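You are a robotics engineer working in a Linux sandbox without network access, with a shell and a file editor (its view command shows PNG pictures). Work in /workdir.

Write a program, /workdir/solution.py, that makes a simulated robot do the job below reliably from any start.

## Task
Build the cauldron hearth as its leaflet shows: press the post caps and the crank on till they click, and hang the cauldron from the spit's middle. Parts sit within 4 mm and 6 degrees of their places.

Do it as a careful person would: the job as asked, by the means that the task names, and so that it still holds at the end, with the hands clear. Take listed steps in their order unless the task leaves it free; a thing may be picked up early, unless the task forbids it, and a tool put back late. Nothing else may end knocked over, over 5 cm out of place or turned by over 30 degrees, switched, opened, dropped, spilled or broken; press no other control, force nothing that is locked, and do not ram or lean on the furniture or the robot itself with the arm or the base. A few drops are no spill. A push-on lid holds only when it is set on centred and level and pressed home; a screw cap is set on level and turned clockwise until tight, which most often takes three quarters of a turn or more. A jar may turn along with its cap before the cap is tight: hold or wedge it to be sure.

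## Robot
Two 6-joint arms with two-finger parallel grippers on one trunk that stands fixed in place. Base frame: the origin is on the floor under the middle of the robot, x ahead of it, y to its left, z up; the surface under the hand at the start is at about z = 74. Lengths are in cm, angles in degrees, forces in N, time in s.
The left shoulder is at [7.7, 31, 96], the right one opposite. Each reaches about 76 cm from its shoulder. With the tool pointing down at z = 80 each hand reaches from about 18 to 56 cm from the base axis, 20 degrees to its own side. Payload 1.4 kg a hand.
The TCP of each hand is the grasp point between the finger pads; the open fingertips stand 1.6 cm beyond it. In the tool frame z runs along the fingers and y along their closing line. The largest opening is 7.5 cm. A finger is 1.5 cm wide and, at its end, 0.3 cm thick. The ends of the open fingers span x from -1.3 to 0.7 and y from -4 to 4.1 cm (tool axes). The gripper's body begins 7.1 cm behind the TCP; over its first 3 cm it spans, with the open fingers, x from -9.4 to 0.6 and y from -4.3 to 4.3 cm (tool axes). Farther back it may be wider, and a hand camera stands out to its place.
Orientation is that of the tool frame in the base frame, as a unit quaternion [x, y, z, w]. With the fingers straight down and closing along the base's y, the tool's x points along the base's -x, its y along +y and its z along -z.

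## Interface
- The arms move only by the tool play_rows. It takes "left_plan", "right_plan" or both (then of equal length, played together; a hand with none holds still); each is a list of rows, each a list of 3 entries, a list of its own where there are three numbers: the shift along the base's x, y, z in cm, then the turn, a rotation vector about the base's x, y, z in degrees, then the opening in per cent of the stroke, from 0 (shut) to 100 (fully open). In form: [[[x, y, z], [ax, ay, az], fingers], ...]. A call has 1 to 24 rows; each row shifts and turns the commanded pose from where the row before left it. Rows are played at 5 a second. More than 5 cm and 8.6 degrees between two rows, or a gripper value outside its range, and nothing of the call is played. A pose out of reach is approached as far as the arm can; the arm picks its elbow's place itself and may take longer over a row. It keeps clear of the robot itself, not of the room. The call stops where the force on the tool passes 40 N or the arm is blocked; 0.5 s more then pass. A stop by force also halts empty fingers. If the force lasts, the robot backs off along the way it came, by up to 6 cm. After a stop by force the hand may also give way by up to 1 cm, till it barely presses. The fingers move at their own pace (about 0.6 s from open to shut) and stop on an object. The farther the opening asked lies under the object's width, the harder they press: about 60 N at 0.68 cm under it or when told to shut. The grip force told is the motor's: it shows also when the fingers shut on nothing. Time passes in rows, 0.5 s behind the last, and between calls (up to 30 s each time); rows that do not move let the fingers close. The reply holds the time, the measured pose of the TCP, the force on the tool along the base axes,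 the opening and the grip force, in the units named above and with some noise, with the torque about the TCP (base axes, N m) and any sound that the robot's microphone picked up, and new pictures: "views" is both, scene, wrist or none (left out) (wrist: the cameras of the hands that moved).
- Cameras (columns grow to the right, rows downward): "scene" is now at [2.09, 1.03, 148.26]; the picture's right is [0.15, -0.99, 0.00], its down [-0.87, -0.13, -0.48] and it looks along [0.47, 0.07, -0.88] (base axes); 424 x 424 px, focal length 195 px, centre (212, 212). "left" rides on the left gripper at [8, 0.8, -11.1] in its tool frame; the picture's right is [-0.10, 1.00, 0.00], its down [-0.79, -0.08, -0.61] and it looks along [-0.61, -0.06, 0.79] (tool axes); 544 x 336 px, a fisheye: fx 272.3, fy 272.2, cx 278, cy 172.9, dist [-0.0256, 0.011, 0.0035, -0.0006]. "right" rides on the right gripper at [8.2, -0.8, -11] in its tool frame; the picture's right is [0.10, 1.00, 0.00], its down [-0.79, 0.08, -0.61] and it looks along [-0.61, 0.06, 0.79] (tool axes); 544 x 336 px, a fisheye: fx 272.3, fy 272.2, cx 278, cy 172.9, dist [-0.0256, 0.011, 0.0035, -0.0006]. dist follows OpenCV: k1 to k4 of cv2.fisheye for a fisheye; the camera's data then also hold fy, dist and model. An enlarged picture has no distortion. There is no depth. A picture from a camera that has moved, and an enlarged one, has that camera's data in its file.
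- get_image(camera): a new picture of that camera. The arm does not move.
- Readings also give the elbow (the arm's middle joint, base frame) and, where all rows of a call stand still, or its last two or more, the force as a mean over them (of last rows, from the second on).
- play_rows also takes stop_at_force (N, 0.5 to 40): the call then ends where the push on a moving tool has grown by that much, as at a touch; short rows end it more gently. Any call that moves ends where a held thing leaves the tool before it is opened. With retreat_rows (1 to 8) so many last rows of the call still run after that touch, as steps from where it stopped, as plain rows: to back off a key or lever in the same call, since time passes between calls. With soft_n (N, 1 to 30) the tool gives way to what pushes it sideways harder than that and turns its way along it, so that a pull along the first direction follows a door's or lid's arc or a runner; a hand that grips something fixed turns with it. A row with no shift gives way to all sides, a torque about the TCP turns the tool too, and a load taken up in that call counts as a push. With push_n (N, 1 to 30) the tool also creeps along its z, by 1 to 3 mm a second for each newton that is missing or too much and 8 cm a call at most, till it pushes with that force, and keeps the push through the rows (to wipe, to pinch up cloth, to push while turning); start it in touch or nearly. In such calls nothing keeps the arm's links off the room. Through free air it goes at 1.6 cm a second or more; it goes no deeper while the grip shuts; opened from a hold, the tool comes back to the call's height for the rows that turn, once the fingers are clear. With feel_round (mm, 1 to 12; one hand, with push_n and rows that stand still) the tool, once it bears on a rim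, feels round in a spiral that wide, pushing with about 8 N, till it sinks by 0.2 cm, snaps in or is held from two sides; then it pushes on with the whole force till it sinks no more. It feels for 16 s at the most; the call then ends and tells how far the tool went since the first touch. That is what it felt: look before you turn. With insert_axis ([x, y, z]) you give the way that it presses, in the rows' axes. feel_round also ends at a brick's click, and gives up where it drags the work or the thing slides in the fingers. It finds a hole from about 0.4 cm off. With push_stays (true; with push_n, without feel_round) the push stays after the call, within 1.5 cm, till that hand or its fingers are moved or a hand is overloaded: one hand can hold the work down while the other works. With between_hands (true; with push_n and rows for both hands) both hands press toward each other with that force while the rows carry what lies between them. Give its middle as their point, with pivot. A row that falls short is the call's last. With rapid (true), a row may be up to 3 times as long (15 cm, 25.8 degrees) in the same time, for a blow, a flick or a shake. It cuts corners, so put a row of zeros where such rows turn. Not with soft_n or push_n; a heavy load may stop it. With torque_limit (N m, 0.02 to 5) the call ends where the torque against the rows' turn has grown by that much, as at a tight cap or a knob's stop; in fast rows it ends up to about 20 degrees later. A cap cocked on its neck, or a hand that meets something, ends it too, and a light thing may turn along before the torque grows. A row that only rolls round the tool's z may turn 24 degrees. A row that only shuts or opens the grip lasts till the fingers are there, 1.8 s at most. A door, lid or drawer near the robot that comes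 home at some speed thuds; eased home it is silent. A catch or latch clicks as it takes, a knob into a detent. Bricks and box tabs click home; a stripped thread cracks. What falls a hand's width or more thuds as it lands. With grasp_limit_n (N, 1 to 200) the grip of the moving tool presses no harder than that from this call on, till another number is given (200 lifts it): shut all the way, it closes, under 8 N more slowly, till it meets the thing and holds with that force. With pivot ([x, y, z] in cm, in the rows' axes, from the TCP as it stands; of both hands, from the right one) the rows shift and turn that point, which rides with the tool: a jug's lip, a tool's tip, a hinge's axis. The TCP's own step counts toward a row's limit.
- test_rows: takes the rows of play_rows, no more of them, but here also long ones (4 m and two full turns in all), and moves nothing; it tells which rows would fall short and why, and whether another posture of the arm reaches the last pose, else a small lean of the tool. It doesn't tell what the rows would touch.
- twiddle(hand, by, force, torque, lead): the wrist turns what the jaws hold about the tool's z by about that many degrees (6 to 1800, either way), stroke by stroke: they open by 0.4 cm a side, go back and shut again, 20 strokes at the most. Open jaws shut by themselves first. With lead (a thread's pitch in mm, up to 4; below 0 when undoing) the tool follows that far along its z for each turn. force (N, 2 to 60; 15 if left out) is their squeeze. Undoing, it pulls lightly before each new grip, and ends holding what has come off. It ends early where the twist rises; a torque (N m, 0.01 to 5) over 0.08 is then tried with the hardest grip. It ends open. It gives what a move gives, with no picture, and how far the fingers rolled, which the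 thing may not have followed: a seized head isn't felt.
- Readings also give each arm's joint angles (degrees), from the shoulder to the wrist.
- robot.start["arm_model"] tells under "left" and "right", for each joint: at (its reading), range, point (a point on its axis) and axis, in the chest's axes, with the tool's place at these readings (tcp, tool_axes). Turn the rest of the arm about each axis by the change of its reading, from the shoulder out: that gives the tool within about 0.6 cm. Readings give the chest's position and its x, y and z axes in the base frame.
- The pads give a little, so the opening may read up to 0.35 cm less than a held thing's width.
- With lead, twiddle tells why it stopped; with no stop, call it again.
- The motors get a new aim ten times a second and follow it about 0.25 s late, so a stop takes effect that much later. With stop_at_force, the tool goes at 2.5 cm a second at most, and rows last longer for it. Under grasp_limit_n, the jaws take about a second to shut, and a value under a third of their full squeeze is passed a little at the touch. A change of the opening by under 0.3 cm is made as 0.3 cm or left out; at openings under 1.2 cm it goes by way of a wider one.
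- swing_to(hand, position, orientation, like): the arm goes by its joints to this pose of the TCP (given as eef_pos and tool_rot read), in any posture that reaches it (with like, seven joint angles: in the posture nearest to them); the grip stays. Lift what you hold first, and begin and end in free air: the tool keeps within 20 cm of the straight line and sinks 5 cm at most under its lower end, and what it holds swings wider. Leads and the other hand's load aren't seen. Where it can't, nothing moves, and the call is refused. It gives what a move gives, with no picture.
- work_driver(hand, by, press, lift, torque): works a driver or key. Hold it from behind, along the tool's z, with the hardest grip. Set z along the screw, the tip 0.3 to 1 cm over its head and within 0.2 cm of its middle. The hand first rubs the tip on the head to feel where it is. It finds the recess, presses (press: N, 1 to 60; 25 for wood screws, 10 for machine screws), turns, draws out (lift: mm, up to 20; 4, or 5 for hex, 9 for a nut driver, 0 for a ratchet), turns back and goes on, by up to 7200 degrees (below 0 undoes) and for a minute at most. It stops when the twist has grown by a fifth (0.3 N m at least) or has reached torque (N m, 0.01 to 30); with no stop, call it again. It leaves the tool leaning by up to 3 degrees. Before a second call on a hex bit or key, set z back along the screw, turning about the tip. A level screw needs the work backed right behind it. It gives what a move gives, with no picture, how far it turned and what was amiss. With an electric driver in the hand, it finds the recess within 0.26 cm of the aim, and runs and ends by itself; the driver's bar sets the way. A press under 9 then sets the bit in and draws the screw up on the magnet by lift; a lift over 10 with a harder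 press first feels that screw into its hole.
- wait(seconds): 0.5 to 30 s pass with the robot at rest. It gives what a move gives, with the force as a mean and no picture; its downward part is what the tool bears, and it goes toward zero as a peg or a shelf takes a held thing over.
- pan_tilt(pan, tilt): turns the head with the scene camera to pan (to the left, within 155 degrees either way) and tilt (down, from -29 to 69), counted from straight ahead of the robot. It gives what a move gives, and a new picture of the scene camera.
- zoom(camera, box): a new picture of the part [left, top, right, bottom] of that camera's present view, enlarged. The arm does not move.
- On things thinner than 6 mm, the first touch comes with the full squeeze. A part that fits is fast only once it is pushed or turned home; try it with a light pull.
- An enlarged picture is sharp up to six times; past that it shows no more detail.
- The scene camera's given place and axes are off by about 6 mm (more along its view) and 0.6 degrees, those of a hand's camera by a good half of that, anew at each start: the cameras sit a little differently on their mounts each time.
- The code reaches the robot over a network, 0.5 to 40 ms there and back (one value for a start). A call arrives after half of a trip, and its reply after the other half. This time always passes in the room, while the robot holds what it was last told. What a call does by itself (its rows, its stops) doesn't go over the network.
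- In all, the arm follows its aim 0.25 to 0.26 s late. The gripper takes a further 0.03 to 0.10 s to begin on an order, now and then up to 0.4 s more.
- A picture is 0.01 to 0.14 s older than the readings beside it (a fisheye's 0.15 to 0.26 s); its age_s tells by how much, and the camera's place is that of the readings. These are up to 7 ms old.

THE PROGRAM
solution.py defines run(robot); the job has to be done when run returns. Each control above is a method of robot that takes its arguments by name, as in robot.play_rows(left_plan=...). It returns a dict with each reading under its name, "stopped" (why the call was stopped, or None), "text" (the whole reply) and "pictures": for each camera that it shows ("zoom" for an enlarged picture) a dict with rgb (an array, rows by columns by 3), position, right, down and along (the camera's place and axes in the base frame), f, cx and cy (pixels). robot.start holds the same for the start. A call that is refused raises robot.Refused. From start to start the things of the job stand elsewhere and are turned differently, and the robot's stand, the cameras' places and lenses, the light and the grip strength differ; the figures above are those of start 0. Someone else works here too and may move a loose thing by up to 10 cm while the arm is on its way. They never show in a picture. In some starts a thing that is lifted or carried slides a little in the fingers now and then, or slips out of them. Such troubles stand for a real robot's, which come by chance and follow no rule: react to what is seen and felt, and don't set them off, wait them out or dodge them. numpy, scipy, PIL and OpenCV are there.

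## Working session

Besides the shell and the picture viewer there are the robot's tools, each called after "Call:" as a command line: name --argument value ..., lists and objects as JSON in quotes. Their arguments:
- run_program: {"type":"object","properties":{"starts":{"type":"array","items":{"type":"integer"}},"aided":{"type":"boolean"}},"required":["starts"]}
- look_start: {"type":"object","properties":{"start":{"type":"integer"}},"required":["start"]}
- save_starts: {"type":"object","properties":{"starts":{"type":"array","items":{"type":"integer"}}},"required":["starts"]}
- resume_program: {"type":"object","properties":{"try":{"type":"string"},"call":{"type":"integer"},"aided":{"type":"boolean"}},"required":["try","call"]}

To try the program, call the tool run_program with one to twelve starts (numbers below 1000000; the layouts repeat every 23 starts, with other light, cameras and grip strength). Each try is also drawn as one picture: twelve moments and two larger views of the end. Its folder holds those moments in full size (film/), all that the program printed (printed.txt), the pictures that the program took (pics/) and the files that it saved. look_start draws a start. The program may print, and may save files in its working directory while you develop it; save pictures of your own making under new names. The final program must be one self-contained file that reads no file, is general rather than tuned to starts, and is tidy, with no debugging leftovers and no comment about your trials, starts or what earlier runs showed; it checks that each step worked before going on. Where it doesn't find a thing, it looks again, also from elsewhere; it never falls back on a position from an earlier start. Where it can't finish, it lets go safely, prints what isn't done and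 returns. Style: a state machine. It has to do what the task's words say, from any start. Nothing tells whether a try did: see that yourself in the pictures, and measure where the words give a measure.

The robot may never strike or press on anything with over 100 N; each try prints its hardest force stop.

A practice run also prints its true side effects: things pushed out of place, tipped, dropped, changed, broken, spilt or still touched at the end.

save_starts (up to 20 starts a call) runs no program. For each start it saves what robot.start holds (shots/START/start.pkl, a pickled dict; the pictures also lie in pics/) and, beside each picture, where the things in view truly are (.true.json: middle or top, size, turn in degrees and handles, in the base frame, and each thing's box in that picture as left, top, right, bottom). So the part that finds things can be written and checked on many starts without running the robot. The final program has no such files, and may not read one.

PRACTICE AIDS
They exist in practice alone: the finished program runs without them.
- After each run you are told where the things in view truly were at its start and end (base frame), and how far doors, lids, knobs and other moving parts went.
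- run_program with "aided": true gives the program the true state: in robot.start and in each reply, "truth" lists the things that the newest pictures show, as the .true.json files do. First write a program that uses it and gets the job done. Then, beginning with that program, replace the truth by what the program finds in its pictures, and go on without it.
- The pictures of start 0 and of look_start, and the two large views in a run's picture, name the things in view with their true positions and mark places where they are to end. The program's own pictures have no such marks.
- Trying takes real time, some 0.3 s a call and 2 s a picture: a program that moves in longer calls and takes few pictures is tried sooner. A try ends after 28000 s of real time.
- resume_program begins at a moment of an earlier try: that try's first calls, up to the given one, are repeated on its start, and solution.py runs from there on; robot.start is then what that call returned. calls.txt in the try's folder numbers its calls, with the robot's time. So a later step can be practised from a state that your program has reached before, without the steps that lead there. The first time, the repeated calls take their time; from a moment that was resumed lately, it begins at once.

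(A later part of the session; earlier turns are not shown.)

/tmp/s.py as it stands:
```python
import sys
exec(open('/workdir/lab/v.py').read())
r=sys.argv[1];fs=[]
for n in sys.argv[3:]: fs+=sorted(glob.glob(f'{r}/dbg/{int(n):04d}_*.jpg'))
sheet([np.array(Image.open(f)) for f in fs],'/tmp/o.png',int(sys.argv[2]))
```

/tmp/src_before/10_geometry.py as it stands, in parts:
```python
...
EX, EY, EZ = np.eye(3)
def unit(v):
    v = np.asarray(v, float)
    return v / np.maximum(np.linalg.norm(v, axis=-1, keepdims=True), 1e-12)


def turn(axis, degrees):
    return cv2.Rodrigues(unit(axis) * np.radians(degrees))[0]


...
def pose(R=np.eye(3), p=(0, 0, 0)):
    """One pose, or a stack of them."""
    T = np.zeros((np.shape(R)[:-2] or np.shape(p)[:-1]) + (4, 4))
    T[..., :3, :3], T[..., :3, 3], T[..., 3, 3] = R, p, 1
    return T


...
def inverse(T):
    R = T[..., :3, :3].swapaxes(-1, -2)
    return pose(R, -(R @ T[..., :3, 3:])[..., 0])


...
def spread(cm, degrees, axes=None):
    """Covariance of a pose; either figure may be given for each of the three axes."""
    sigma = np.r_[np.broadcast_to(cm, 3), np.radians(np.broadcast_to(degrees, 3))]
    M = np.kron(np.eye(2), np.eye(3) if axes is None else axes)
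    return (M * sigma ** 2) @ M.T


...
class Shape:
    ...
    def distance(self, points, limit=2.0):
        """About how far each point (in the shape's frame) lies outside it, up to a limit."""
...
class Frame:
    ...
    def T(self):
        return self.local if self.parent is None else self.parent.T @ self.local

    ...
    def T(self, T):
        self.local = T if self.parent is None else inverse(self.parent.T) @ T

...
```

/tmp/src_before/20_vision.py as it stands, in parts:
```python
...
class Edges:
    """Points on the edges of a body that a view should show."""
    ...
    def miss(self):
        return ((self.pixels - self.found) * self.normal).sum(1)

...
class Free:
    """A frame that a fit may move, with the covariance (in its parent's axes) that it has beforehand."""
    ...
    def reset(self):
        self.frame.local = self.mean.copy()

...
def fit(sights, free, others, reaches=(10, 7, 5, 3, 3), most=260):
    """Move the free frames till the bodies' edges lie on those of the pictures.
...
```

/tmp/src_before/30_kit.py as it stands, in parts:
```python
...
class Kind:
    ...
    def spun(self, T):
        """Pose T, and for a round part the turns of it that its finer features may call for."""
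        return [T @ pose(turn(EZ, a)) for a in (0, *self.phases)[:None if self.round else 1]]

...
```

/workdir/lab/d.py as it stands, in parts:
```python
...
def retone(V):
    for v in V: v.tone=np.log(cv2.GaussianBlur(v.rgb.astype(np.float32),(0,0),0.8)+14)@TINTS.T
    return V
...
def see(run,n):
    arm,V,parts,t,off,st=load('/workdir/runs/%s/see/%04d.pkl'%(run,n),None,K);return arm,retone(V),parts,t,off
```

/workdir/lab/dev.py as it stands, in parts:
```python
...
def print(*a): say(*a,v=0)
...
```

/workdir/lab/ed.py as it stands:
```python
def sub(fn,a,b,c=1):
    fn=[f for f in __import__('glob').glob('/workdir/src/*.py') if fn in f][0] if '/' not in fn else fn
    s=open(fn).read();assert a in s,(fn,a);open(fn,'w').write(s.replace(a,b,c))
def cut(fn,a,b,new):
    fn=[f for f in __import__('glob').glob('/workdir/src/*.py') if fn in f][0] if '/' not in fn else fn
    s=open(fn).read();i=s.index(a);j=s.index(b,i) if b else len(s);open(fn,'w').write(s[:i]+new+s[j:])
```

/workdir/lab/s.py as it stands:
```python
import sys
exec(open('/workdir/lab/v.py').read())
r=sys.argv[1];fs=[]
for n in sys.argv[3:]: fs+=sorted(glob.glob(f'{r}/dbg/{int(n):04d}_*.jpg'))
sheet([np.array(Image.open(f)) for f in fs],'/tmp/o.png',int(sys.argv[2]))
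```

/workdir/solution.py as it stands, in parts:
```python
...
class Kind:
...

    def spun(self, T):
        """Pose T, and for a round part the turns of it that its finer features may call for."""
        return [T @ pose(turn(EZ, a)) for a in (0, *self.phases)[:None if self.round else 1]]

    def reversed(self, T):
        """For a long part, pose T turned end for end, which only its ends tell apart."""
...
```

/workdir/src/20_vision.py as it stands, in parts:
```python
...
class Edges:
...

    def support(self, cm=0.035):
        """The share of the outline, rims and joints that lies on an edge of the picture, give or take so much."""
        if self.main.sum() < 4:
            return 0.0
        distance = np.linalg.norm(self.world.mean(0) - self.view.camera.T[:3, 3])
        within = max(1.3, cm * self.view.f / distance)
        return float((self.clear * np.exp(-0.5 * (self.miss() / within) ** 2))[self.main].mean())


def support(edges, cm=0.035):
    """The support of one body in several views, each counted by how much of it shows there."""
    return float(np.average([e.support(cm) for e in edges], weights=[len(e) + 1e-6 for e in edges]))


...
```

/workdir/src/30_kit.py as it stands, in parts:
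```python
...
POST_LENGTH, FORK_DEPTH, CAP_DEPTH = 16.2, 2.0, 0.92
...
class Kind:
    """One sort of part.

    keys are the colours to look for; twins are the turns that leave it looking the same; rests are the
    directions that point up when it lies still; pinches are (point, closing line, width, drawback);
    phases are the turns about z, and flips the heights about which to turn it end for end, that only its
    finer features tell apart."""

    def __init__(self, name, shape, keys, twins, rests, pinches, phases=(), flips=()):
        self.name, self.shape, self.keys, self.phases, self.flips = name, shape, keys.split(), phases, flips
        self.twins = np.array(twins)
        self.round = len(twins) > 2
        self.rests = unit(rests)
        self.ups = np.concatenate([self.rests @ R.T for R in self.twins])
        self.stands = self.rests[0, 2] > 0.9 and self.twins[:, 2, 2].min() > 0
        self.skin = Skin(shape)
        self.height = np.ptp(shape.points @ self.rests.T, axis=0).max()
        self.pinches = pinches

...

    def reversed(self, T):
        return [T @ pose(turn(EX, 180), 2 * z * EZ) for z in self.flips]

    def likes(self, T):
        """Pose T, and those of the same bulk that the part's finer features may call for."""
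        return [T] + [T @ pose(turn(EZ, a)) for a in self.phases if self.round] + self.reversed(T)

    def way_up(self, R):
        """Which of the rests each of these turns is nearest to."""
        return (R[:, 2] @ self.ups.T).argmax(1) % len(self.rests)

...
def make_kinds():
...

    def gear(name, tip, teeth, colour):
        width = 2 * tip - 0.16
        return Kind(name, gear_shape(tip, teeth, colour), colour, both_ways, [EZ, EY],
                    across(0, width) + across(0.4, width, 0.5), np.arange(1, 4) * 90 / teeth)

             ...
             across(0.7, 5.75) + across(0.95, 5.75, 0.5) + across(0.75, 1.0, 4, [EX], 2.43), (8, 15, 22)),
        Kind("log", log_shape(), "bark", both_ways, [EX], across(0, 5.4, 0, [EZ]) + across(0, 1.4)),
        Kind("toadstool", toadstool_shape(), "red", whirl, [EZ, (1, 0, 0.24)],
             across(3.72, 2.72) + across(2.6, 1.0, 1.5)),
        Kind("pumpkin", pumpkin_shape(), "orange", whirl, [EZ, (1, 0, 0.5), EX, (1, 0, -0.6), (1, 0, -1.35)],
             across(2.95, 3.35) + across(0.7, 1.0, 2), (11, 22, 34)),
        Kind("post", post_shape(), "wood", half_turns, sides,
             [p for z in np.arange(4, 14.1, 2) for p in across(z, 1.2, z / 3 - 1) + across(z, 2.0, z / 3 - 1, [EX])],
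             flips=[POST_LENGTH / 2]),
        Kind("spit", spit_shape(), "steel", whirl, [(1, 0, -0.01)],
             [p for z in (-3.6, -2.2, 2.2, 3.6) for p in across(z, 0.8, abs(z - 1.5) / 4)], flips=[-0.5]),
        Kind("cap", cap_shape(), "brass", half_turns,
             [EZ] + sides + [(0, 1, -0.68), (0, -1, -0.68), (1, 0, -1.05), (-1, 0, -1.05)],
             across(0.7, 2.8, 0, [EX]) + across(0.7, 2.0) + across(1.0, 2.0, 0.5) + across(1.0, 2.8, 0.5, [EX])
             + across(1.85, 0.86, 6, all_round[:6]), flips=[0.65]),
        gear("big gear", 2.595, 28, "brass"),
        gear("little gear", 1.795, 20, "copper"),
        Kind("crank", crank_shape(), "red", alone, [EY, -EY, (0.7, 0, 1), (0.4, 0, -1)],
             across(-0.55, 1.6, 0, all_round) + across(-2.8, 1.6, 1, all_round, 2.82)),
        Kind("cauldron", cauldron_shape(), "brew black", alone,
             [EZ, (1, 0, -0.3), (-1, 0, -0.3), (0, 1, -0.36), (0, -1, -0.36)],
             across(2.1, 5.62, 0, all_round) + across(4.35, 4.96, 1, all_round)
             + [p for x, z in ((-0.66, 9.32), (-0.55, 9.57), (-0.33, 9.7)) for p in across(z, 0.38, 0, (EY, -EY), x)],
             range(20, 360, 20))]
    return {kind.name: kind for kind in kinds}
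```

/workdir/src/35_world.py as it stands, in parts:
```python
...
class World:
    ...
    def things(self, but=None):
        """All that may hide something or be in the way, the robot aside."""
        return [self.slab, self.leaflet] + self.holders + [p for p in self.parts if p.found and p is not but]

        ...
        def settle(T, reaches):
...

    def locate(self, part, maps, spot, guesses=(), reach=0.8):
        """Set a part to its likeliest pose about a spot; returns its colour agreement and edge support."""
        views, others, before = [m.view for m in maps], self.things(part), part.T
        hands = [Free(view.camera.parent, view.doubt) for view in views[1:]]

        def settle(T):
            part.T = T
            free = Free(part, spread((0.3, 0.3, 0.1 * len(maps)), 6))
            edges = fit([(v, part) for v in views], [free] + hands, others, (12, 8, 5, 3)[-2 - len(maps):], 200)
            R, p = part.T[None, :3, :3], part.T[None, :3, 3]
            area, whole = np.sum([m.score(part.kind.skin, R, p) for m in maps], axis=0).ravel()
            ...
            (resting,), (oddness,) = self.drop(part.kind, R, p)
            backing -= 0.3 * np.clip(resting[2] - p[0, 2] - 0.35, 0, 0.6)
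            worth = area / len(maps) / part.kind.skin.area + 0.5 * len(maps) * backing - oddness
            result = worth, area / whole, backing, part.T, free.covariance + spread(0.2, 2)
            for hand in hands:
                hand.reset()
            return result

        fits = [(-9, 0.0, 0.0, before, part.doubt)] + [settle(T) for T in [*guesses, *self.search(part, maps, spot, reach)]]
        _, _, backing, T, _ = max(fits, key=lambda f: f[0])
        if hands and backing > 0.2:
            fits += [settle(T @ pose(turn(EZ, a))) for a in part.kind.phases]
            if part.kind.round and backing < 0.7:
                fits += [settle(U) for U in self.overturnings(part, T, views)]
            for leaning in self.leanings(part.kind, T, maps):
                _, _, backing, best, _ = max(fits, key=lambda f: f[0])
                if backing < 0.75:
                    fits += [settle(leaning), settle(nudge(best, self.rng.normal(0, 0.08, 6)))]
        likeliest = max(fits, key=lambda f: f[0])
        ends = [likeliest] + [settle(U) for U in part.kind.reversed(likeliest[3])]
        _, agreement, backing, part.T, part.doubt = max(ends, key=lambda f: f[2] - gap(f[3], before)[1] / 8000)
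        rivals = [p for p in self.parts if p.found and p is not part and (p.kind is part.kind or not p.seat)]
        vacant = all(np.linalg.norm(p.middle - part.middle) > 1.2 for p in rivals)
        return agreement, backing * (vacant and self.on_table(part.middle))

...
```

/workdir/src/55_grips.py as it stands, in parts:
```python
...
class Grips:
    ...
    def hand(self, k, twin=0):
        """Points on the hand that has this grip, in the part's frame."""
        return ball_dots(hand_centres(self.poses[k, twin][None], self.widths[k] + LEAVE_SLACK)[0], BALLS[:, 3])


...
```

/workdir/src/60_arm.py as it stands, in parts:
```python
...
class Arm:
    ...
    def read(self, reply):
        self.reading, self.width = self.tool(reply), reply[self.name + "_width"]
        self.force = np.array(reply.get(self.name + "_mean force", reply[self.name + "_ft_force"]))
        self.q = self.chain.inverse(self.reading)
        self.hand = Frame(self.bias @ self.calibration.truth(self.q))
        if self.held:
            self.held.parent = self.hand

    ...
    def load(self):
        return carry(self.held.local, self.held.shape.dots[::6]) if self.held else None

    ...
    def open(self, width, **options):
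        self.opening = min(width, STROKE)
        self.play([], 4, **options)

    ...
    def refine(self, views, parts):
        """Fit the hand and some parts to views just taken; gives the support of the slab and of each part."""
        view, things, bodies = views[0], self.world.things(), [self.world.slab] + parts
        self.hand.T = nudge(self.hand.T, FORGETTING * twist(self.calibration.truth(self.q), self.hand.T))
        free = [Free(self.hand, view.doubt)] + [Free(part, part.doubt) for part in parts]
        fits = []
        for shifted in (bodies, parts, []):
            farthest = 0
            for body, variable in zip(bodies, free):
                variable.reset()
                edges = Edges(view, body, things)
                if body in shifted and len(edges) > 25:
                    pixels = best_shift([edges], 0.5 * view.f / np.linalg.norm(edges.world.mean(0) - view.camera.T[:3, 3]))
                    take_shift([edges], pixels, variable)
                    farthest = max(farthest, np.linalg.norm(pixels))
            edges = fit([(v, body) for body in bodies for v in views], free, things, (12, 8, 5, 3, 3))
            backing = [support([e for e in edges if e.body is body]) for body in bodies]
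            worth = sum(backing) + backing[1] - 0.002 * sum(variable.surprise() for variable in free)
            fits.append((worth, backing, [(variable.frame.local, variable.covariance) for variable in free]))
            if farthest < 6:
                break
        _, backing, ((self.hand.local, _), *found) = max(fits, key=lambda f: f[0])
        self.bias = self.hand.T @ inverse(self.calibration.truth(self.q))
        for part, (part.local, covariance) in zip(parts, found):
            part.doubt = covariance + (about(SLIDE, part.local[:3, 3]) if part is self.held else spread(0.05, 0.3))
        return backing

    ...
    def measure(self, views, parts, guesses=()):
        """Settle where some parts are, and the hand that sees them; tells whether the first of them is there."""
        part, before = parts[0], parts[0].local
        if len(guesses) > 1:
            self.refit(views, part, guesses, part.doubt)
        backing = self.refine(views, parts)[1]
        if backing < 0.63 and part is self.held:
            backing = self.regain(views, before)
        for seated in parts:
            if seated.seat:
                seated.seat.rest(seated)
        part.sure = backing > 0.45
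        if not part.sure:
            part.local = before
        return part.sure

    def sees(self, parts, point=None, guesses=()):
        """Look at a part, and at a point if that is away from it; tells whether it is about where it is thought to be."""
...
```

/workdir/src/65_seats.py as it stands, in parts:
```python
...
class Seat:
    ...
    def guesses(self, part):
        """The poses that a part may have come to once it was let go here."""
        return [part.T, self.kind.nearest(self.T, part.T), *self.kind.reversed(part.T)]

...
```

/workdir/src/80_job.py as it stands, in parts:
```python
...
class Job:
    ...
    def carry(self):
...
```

View /tmp/o.png

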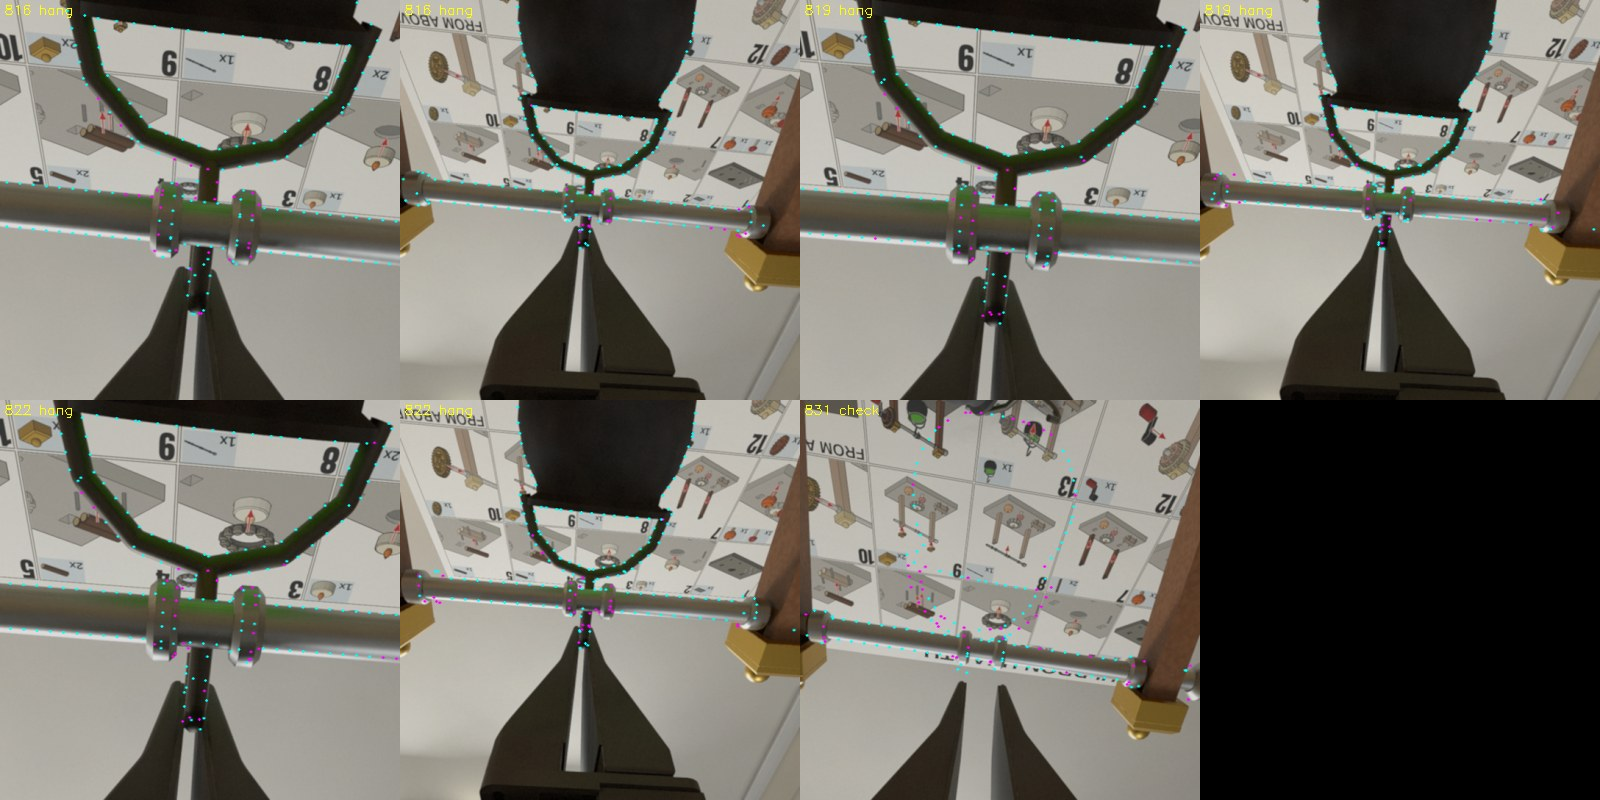

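```bash
cd /workdir && cat > /tmp/t7.py <<'E'
exec(open('/workdir/lab/d.py').read())
for n in (778,786,788,794,803,807,813,816,819,822,901,910,915,921,924,927,930,966,974,987,990,993):
    arm,V,parts,t,off=see('033_start51',n);p=parts[0];R=p.T[:3,:3]
    print(n,{k:v for k,v in t.items() if k in('turn','turned','tilt','yaw')} ,'yaw %.0f'%np.degrees(np.arctan2(R[1,0],R[0,0])),'hand z',arm.hand.T[:3,2],'x',arm.hand.T[:3,0],'pad',carry(inverse(p.T)@arm.hand.T,(0,0,1.6)))
print(t)
E
python3 /tmp/t7.py; python3 lab/s.py runs/033_start51 4 778 788 803 807 927 930
```

```text
0 778 {'yaw': -166.0, 'tilt': 0} yaw -76 hand z [-0.15 -0.47 -0.87] x [-0.25 -0.83 0.49] pad [-2.15 1.02 6.51]
0 786 {'yaw': -167.0, 'tilt': 3} yaw -77 hand z [-0.15 -0.47 -0.87] x [-0.25 -0.83 0.5] pad [0.3 -0.17 1.53]
0 788 {'yaw': 145.0, 'tilt': 44} yaw -124 hand z [0.11 -0.61 -0.78] x [-0.97 -0.25 0.05] pad [0.11 -0.09 3.01]
0 794 {'yaw': 145.0, 'tilt': 44} yaw -123 hand z [0.64 0.76 -0.12] x [0.48 -0.51 -0.71] pad [1.02 -0.14 9.7]
0 803 {'yaw': 149.0, 'tilt': 45} yaw -122 hand z [0.63 0.77 -0.13] x [0.48 -0.51 -0.71] pad [-1.07 -0. 9.27]
0 807 {'yaw': 90.0, 'tilt': 3} yaw 179 hand z [0.99 -0.02 -0.11] x [-0.11 0. -0.99] pad [-1.07 0. 9.67]
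0 813 {'yaw': 89.0, 'tilt': 1} yaw 179 hand z [0.99 -0.04 -0.15] x [-0.15 0.01 -0.99] pad [-1.44 0.03 10.09]
0 816 {'yaw': 89.0, 'tilt': 0} yaw 179 hand z [0.99 -0.04 -0.15] x [-0.15 0.01 -0.99] pad [-1.45 0.01 10.09]
0 819 {'yaw': 89.0, 'tilt': 1} yaw 179 hand z [0.99 -0.03 -0.15] x [-0.15 0.02 -0.99] pad [-1.46 0.01 10.09]
0 822 {'yaw': 89.0, 'tilt': 2} yaw 179 hand z [0.99 -0.03 -0.14] x [-0.14 0.02 -0.99] pad [-1.45 0. 10.09]
0 901 {'yaw': -40.0, 'tilt': 77} yaw -10 hand z [0.48 -0.24 -0.84] x [-0.55 -0.83 -0.08] pad [-2.83 0.2 9.44]
0 910 {'yaw': -37.0, 'tilt': 78} yaw -13 hand z [0.52 -0.29 -0.8] x [-0.57 -0.81 -0.08] pad [0.08 0. 9.12]
0 915 {'yaw': -89.0, 'tilt': 1} yaw -1 hand z [0.99 0.01 -0.17] x [-0.17 0.02 -0.99] pad [0.07 0.01 9.24]
0 921 {'yaw': -89.0, 'tilt': 1} yaw -1 hand z [0.98 0.01 -0.18] x [-0.18 0.01 -0.98] pad [0.07 -0.01 9.24]
0 924 {'yaw': -89.0, 'tilt': 1} yaw -0 hand z [0.99 0.02 -0.17] x [-0.17 0.01 -0.99] pad [0.07 -0. 9.25]
0 927 {'yaw': -89.0, 'tilt': 1} yaw -1 hand z [0.99 0.01 -0.17] x [-0.17 0. -0.99] pad [0.07 -0. 9.25]
0 930 {'yaw': -90.0, 'tilt': 1} yaw -2 hand z [0.99 0. -0.17] x [-0.17 0.01 -0.99] pad [0.07 -0. 9.25]
0 966 {'yaw': -21.0, 'tilt': 0} yaw -112 hand z [0.3 0.71 -0.64] x [-0.23 -0.59 -0.77] pad [1.81 0.3 11.32]
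0 974 {'yaw': -22.0, 'tilt': 1} yaw -112 hand z [0.29 0.71 -0.65] x [-0.25 -0.6 -0.76] pad [-0.69 0. 9.54]
0 987 {'yaw': -90.0, 'tilt': 0} yaw 179 hand z [0.76 -0.01 -0.64] x [-0.64 0.01 -0.76] pad [-0.62 -0.02 9.54]
0 990 {'yaw': -90.0, 'tilt': 0} yaw 179 hand z [0.76 -0.02 -0.64] x [-0.64 0.01 -0.76] pad [-0.62 -0.02 9.54]
0 993 {'yaw': -90.0, 'tilt': 0} yaw 179 hand z [0.76 -0.02 -0.64] x [-0.64 0.01 -0.76] pad [-0.63 -0.01 9.53]
0 {'name': 'hook cauldron', 'centre': [45.9, -3.0, 86.9], 'size': [5.7, 5.6, 10.1], 'yaw': -90.0, 'tilt': 0, 'foot_top_z': [81.8, 92.0]}
```

```bash
cd /workdir && grep -n "def distance" -A12 src/10_geometry.py; cat > /tmp/t8.py <<'E'
exec(open('/workdir/lab/d.py').read())
import sys
F=pose(turn(EZ,180))
def evid(part,V,others,F,hands=()):
    T0=part.T.copy();out=[]
    for T in (T0,T0@F):
        part.T=T;free=Free(part,spread(0.2,4));H=[Free(v.camera.parent,v.doubt) for v in V[1:]] if hands else []
        E=fit([(v,part) for v in V],[free]+H,others,(8,5,3),600);row=[]
        for e in E:
            if not len(e): row.append(0);continue
            tell=e.main&(np.abs(part.shape.distance(carry(F,e.points),0.3))>0.15)
            px=e.view.f/np.linalg.norm(e.world.mean(0)-e.view.camera.T[:3,3])
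            s=e.clear*np.exp(-0.5*(e.miss()/max(1.3,0.035*px))**2)
            row.append((s[tell]-0.55).sum()*e.step/px)
        out.append(row)
        for h in H: h.reset()
    part.T=T0;return np.array(out)
if __name__=='__main__':
 for f in sorted(glob.glob('/workdir/runs/03[123]_*/loc/*.pkl')):
  w,part,V,spot,t,off=load(f,None,K)
  if part.kind.name!='cauldron' or not t or np.linalg.norm(part.middle+off-t['centre'])>1.5: continue
  part.shape=part.kind.shape;retone(V);R=part.T[:3,:3];y=np.degrees(np.arctan2(R[1,0],R[0,0]))
  err=(y-(t['yaw']-90)+180)%360-180
  if abs(err)>90: part.T=part.T@F
  ev=evid(part,V,w.things(part),F,True)
  print(f[14:-4],'err %.0f'%err,'tilt',t['tilt'],'right',ev[0],'wrong',ev[1],'diff %.1f'%(ev[0]-ev[1]).sum(),'side',np.array([abs(unit(v.camera.T[:3,3]-part.middle)@part.T[:3,1]) for v in V]))
E
python3 /tmp/t8.py
```

```text
229:    def distance(self, points, limit=2.0):
230-        """About how far each point (in the shape's frame) lies outside it, up to a limit."""
231-        best = np.full(len(points), limit)
232-        close = np.flatnonzero(((points - self.centre) ** 2).sum(1) < (self.radius + limit) ** 2)
233-        for s in self.solids if len(close) else ():
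234-            near = close[((points[close] - s.centre) ** 2).sum(1) < (s.radius + limit) ** 2]
235-            if len(near):
236-                d = (points[near] @ s.planes[:, :3].T + s.planes[:, 3]).max(1)
237-                best[near] = np.minimum(best[near], d)
238-        return best
239-
240-
241-class Frame:
0 031_start46/loc/0071 err -0 tilt 0 right [1.19 1.02] wrong [-0.76 -0.76] diff 3.7 side [0.59 0.24]
0 031_start47/loc/0068 err -0 tilt 0 right [1.54 1.11] wrong [-0.96 -1.98] diff 5.6 side [0.35 0.52]
0 031_start48/loc/0081 err 179 tilt 0 right [0.56 0.76] wrong [-1.81 -1.8] diff 4.9 side [0.44 0.56]
0 031_start48/loc/0800 err 102 tilt 114 right [-1.55 0. ] wrong [0.19 0. ] diff -1.7 side [0.18 0.31]
0 031_start48/loc/0805 err 114 tilt 114 right [-0.03 -1.93] wrong [0. -0.18] diff -1.8 side [0.56 0.56]
0 031_start48/loc/0810 err 115 tilt 114 right [-1.09 -0.06] wrong [0.54 0.01] diff -1.7 side [0.66 0.57]
0 031_start48/loc/0815 err -150 tilt 114 right [-0.03 -1.81] wrong [0.18 -0.81] diff -1.2 side [0.12 0.81]
0 031_start48/loc/0820 err 115 tilt 114 right [-1.04 -0.01] wrong [0.54 -0.02] diff -1.6 side [0.66 0.58]
0 031_start48/loc/0824 err -127 tilt 114 right [0. 0.] wrong [-0.55 -0.54] diff 1.1 side [0.02 0.01]
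0 031_start48/loc/0828 err -128 tilt 114 right [0. 0.] wrong [-0.66 -0.64] diff 1.3 side [0.03 0.02]
0 031_start52/loc/0075 err 0 tilt 0 right [1.25 1.57] wrong [-1.02 -1.14] diff 5.0 side [0.63 0.47]
0 031_start53/loc/0068 err 0 tilt 0 right [1.49 1.55] wrong [-0.53 -1.03] diff 4.6 side [0.35 0.49]
0 031_start54/loc/0070 err 0 tilt 0 right [0.96 1.49] wrong [-0.23 -1.08] diff 3.7 side [0.2 0.67]
0 032_start49/loc/0069 err -0 tilt 0 right [1.37 1.52] wrong [-0.51 -0.53] diff 3.9 side [0.56 0.46]
0 032_start50/loc/0114 err 1 tilt 0 right [0.53 0.78] wrong [-1.08 -1.05] diff 3.4 side [0.26 0.72]
0 032_start51/loc/0075 err -0 tilt 0 right [0.77 0.66] wrong [-1.79 0.09] diff 3.1 side [0.56 0.01]
0 032_start51/loc/0807 err 108 tilt 93 right [-0.25 -0.75] wrong [1.3 0.88] diff -3.2 side [0.02 0.26]
0 032_start55/loc/0070 err 1 tilt 0 right [0.71 0.69] wrong [-1.2 -1.08] diff 3.7 side [0.22 0.56]
0 032_start55/loc/0747 err 123 tilt 18 right [-0.33 -1.01] wrong [-1.19 -0.7] diff 0.6 side [0.21 0.47]
0 032_start55/loc/0828 err 104 tilt 18 right [-0.58 -0.36] wrong [-0.16 -0. ] diff -0.8 side [0.01 0.03]
0 032_start55/loc/0835 err 128 tilt 18 right [-0.99 -0.92] wrong [-0.85 -0.82] diff -0.2 side [0.11 0.11]
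0 032_start55/loc/0844 err 125 tilt 18 right [-1. -0.99] wrong [-0.39 -0.46] diff -1.1 side [0.15 0.15]
0 032_start55/loc/0854 err 180 tilt 18 right [-1.44 -1.46] wrong [-0.23 -2.02] diff -0.7 side [0.57 0.67]
0 032_start55/loc/0859 err 4 tilt 18 right [1.04 1.1] wrong [-1.77 -1.71] diff 5.6 side [0.82 0.82]
0 032_start55/loc/0863 err 125 tilt 18 right [-0.46 -0.34] wrong [-0.44 -0.49] diff 0.1 side [0.13 0.13]
0 032_start55/loc/0868 err 175 tilt 18 right [1.1 -0.36] wrong [-0.82 -1.88] diff 3.4 side [0.61 0.78]
0 032_start56/loc/0080 err 0 tilt 0 right [0.82 1.29] wrong [-0.56 -0.78] diff 3.4 side [0.17 0.69]
0 032_start57/loc/0073 err -0 tilt 0 right [0.87 1.49] wrong [-0.46 -1.21] diff 4.0 side [0.18 0.7]
0 032_start70/loc/0072 err -0 tilt 0 right [0.63 1.35] wrong [-0.6 -1.87] diff 4.4 side [0.11 0.65]
0 032_start75/loc/0075 err -0 tilt 0 right [1.2 1.45] wrong [-1.04 -1.16] diff 4.9 side [0.63 0.47]
0 032_start75/loc/0786 err -0 tilt 0 right [0.67 1.4] wrong [-0.93 -0.84] diff 3.8 side [0.08 0.67]
0 033_start51/loc/0073 err 180 tilt 0 right [0.75 0.7] wrong [-1.86 0.47] diff 2.8 side [0.56 0.01]
0 033_start51/loc/0896 err 120 tilt 77 right [-0.52 0.07] wrong [-0.74 -1.15] diff 1.4 side [0.23 0.65]
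0 033_start51/loc/0962 err -1 tilt 0 right [1.34 1. ] wrong [-0.54 -1.68] diff 4.6 side [0.52 0.4]
0 033_start55/loc/0076 err 1 tilt 0 right [0.51 1.04] wrong [-1.19 -1.77] diff 4.5 side [0.22 0.73]
0 033_start70/loc/0070 err -0 tilt 0 right [1.22 0.74] wrong [-1.25 -0.76] diff 4.0 side [0.61 0.08]
0 033_start72/loc/0071 err -1 tilt 0 right [1.32 1.49] wrong [-0.52 -0.51] diff 3.8 side [0.55 0.46]
0 033_start75/loc/0077 err -0 tilt 0 right [1.21 1.5] wrong [-1.16 -1.28] diff 5.1 side [0.63 0.47]
0 033_start77/loc/0070 err 0 tilt 0 right [0.92 1.5] wrong [-0.5 -1.07] diff 4.0 side [0.17 0.69]
```

```bash
cd /workdir && python3 - <<'E'
exec(open('/workdir/lab/ed.py').read())
cut('20_','    def support(self, cm=0.035):','def support(edges','''    def scale(self):
        """Pixels to the centimetre where the points are."""
        return self.view.f / np.linalg.norm(self.world.mean(0) - self.view.camera.T[:3, 3])

    def borne_out(self, cm=0.035):
        """How well each point lies on an edge of the picture, give or take so much."""
        return self.clear * np.exp(-0.5 * (self.miss() / max(1.3, cm * self.scale())) ** 2)

    def support(self, cm=0.035):
        """The share of the outline, rims and joints that is borne out."""
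        return float(self.borne_out(cm)[self.main].mean()) if self.main.sum() > 3 else 0.0

    def evidence(self, flip):
        """Of the edges that a flip of the body would take elsewhere, the length borne out less that which isn't."""
        telltale = self.main & (np.abs(self.body.shape.distance(carry(flip, self.points), 0.3)) > 0.15)
        return (self.borne_out()[telltale] - 0.55).sum() * self.step / self.scale()


''')
sub('60_','0.5 * view.f / np.linalg.norm(edges.world.mean(0) - view.camera.T[:3, 3]))','0.5 * edges.scale())')
cut('30_','    phases are the turns about z, and flips','        self.twins = np','''    phases are the turns about z that only its finer features tell apart, and flip is a half turn of that sort."""

    def __init__(self, name, shape, keys, twins, rests, pinches, phases=(), flip=None):
        self.name, self.shape, self.keys, self.phases, self.flip = name, shape, keys.split(), phases, flip
''')
cut('30_','    def reversed(self, T):','    def way_up','''    def spun(self, T):
        """Pose T, and for a round part the turns of it that its finer features may call for."""
        return [T] + [T @ pose(turn(EZ, a)) for a in self.phases if self.round]

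''')
sub('30_','flips=[POST_LENGTH / 2]','flip=end_for_end(POST_LENGTH / 2)')
sub('30_','flips=[-0.5]','flip=end_for_end(-0.5)')
sub('30_','flips=[0.65]','flip=end_for_end(0.65)')
sub('30_','range(20, 360, 20))]','range(20, 360, 20), pose(turn(EZ, 180)))]')
sub('30_','''    def gear(name, tip''','''    def end_for_end(z):
        return pose(turn(EX, 180), 2 * z * EZ)

    def gear(name, tip''')
sub('80_','.likes(','.spun(',9)
sub('65_',', *self.kind.reversed(part.T)]',']')
cut('35_','        likeliest = max(fits','        rivals =','''        _, agreement, backing, part.T, part.doubt = max(fits, key=lambda f: f[0])
        if hands and self.flips(part, views, hands, 0.0):
            _, agreement, backing, part.T, part.doubt = settle(part.T)
''')
sub('35_','views, others, before = [m.view for m in maps], self.things(part), part.T','views, others = [m.view for m in maps], self.things(part)')
sub('35_','[(-9, 0.0, 0.0, before, part.doubt)]','[(-9, 0.0, 0.0, part.T, part.doubt)]')
sub('35_','''    def locate(self''','''    def flips(self, part, views, hands, trust):
        """Turn a part the other way round if the evidence for that outweighs some trust; tells whether it did."""
        flip, before, evidence = part.kind.flip, part.local, []
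        if flip is None:
            return False
        for part.local in (before, before @ flip):
            edges = fit([(v, part) for v in views], [Free(part, spread(0.2, 4))] + hands, self.things(), (8, 5, 3), 500)
            evidence.append(sum(e.evidence(flip) for e in edges if len(e)))
            for hand in hands:
                hand.reset()
        flipped = evidence[1] > evidence[0] + trust
        if not flipped:
            part.local = before
        return flipped

    def locate(self''')
sub('60_','''        return part.sure

    def sees(''','''        return part.sure and not (not part.seat and self.world.flips(part, views[-1:], [], 1.5))

    def sees(''')
E
cat > /tmp/t9.py <<'E'
exec(open('/workdir/lab/d.py').read())
from collections import defaultdict
import random
_e=Edges.evidence;L=[]
def ev(s,f): r=_e(s,f);L.append(r);return r
Edges.evidence=ev
M=defaultdict(list)
F=sorted(glob.glob('/workdir/runs/033_*/see/*.pkl'))
for f in F:
    arm,V,parts,t,off,st=load(f,None,K);p=parts[0]
    if p.kind.flip is None or p.seat: continue
    retone(V);b=arm.refine(V,parts)[1]
    if b<.45: continue
    L.clear();arm.world.flips(p,V[-1:],[],1.5)
    M[p.kind.name].append((L[0]-L[1],f[18:-4].replace('/see','')[5:],st,b))
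for k,v in M.items():
    v.sort();print(k,len(v),np.percentile([x[0] for x in v],[10,25,50,75]));print('  ',[('%.1f'%x[0],x[1],x[2]) for x in v if x[0]<-.3 and not(k=='cap' and x[1][:2]=='70' and 566<=int(x[1][3:])<=832)])
print([('%.1f'%x[0],x[1][3:]) for x in sorted(M['cap'],key=lambda x:x[1]) if x[1][:2]=='70' and 566<=int(x[1][3:])<=612])
print([('%.1f'%x[0],x[1][3:]) for x in sorted(M['cauldron'],key=lambda x:x[1]) if x[1][:2]=='51'])
E
python3 /tmp/t9.py
```

```text
0 post 84 [0. 0. 0. 0.24]
0 []
0 spit 46 [3.51 4.87 7.17 9.14]
0 []
0 cap 154 [-1.34 -1.26 0.27 0.61]
0 []
0 cauldron 77 [-0.39 0.02 0.59 1.02]
0 [('-1.2', '51/0788', 'hand_over'), ('-1.2', '51/0780', 'pick'), ('-1.1', '51/0810', 'hang'), ('-1.1', '51/0803', 'carry'), ('-0.7', '51/0807', 'hang'), ('-0.6', '51/0813', 'hang'), ('-0.5', '51/0910', 'carry'), ('-0.4', '51/0901', 'pick'), ('-0.4', '51/0918', 'hang'), ('-0.3', '51/0903', 'pick'), ('-0.3', '51/0915', 'hang'), ('-0.3', '51/0816', 'hang')]
0 [('-0.1', '0566'), ('-0.4', '0568'), ('-0.4', '0574'), ('-0.3', '0576'), ('-0.4', '0583'), ('-0.2', '0586'), ('-1.0', '0590'), ('-1.1', '0592'), ('-1.4', '0603'), ('-1.3', '0607'), ('-1.3', '0609'), ('-1.3', '0612')]
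0 [('-0.3', '0778'), ('-1.2', '0780'), ('-1.2', '0788'), ('0.1', '0792'), ('0.1', '0794'), ('-1.1', '0803'), ('-0.7', '0807'), ('-1.1', '0810'), ('-0.6', '0813'), ('-0.3', '0816'), ('-0.2', '0819'), ('0.3', '0822'), ('-0.4', '0901'), ('-0.3', '0903'), ('-0.5', '0910'), ('-0.3', '0915'), ('-0.4', '0918'), ('-0.3', '0921'), ('-0.2', '0924'), ('-0.0', '0927'), ('0.2', '0930'), ('1.9', '0966'), ('1.0', '0968'), ('0.9', '0974'), ('0.9', '0978'), ('1.0', '0981'), ('0.7', '0984'), ('0.6', '0987'), ('0.5', '0990'), ('1.0', '0993'), ('0.7', '0998'), ('0.5', '1024')]
```

```bash
cd /workdir; wc -l src/*.py; cat dev.sh
```

```text
    11 src/00_head.py
   263 src/10_geometry.py
   292 src/20_vision.py
    95 src/25_colour.py
   226 src/30_kit.py
   291 src/35_world.py
   162 src/40_kinematics.py
    53 src/45_hand.py
   133 src/50_space.py
   132 src/55_grips.py
   306 src/60_arm.py
   214 src/65_seats.py
    76 src/68_plan.py
   124 src/70_search.py
   451 src/80_job.py
  2829 total
[ctx3] Cauldron geometry: leaflet orientation needs hand-vs-pot pitch >=72 deg w/ belly grip (mirror orientation >=56) -> needs handover (camera hits table otherwise).
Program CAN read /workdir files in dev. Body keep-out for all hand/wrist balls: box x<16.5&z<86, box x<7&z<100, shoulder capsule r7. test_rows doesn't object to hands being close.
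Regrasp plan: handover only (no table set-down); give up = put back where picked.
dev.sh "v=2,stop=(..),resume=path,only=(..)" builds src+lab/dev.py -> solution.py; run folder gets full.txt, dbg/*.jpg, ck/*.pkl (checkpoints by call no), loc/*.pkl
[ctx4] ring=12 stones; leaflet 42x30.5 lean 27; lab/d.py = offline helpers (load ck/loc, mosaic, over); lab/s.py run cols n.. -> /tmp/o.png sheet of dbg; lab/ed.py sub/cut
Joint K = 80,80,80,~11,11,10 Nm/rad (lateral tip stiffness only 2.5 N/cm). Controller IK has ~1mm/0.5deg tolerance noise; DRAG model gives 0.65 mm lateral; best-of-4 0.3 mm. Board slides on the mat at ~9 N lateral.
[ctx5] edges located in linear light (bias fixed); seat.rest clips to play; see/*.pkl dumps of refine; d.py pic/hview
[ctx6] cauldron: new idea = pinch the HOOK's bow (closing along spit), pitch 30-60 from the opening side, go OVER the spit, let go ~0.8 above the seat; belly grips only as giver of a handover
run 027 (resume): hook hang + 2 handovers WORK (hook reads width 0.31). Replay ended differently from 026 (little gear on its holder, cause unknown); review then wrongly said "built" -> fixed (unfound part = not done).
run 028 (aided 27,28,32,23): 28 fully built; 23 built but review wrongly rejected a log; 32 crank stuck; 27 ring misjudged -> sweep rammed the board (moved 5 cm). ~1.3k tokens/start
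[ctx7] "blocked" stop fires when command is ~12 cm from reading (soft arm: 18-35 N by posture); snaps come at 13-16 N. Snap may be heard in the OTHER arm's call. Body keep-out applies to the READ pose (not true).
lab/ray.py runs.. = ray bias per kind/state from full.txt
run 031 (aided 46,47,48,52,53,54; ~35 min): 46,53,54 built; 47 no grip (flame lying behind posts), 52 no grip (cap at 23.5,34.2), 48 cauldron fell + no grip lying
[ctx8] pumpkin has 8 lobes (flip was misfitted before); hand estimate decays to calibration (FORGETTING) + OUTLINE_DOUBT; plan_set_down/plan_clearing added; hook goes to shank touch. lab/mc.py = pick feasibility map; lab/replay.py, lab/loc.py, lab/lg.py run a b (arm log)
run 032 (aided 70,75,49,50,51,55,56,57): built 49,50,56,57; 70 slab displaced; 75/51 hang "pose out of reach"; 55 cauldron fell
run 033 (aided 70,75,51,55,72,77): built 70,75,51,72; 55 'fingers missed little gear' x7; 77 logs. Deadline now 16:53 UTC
#!/bin/bash
# dev.sh "python dict items"  [extra.py]
cd /workdir; (cat src/*.py lab/dev.py $2; echo "CFG=dict($1)") > solution.py; python3 -m py_compile solution.py
```

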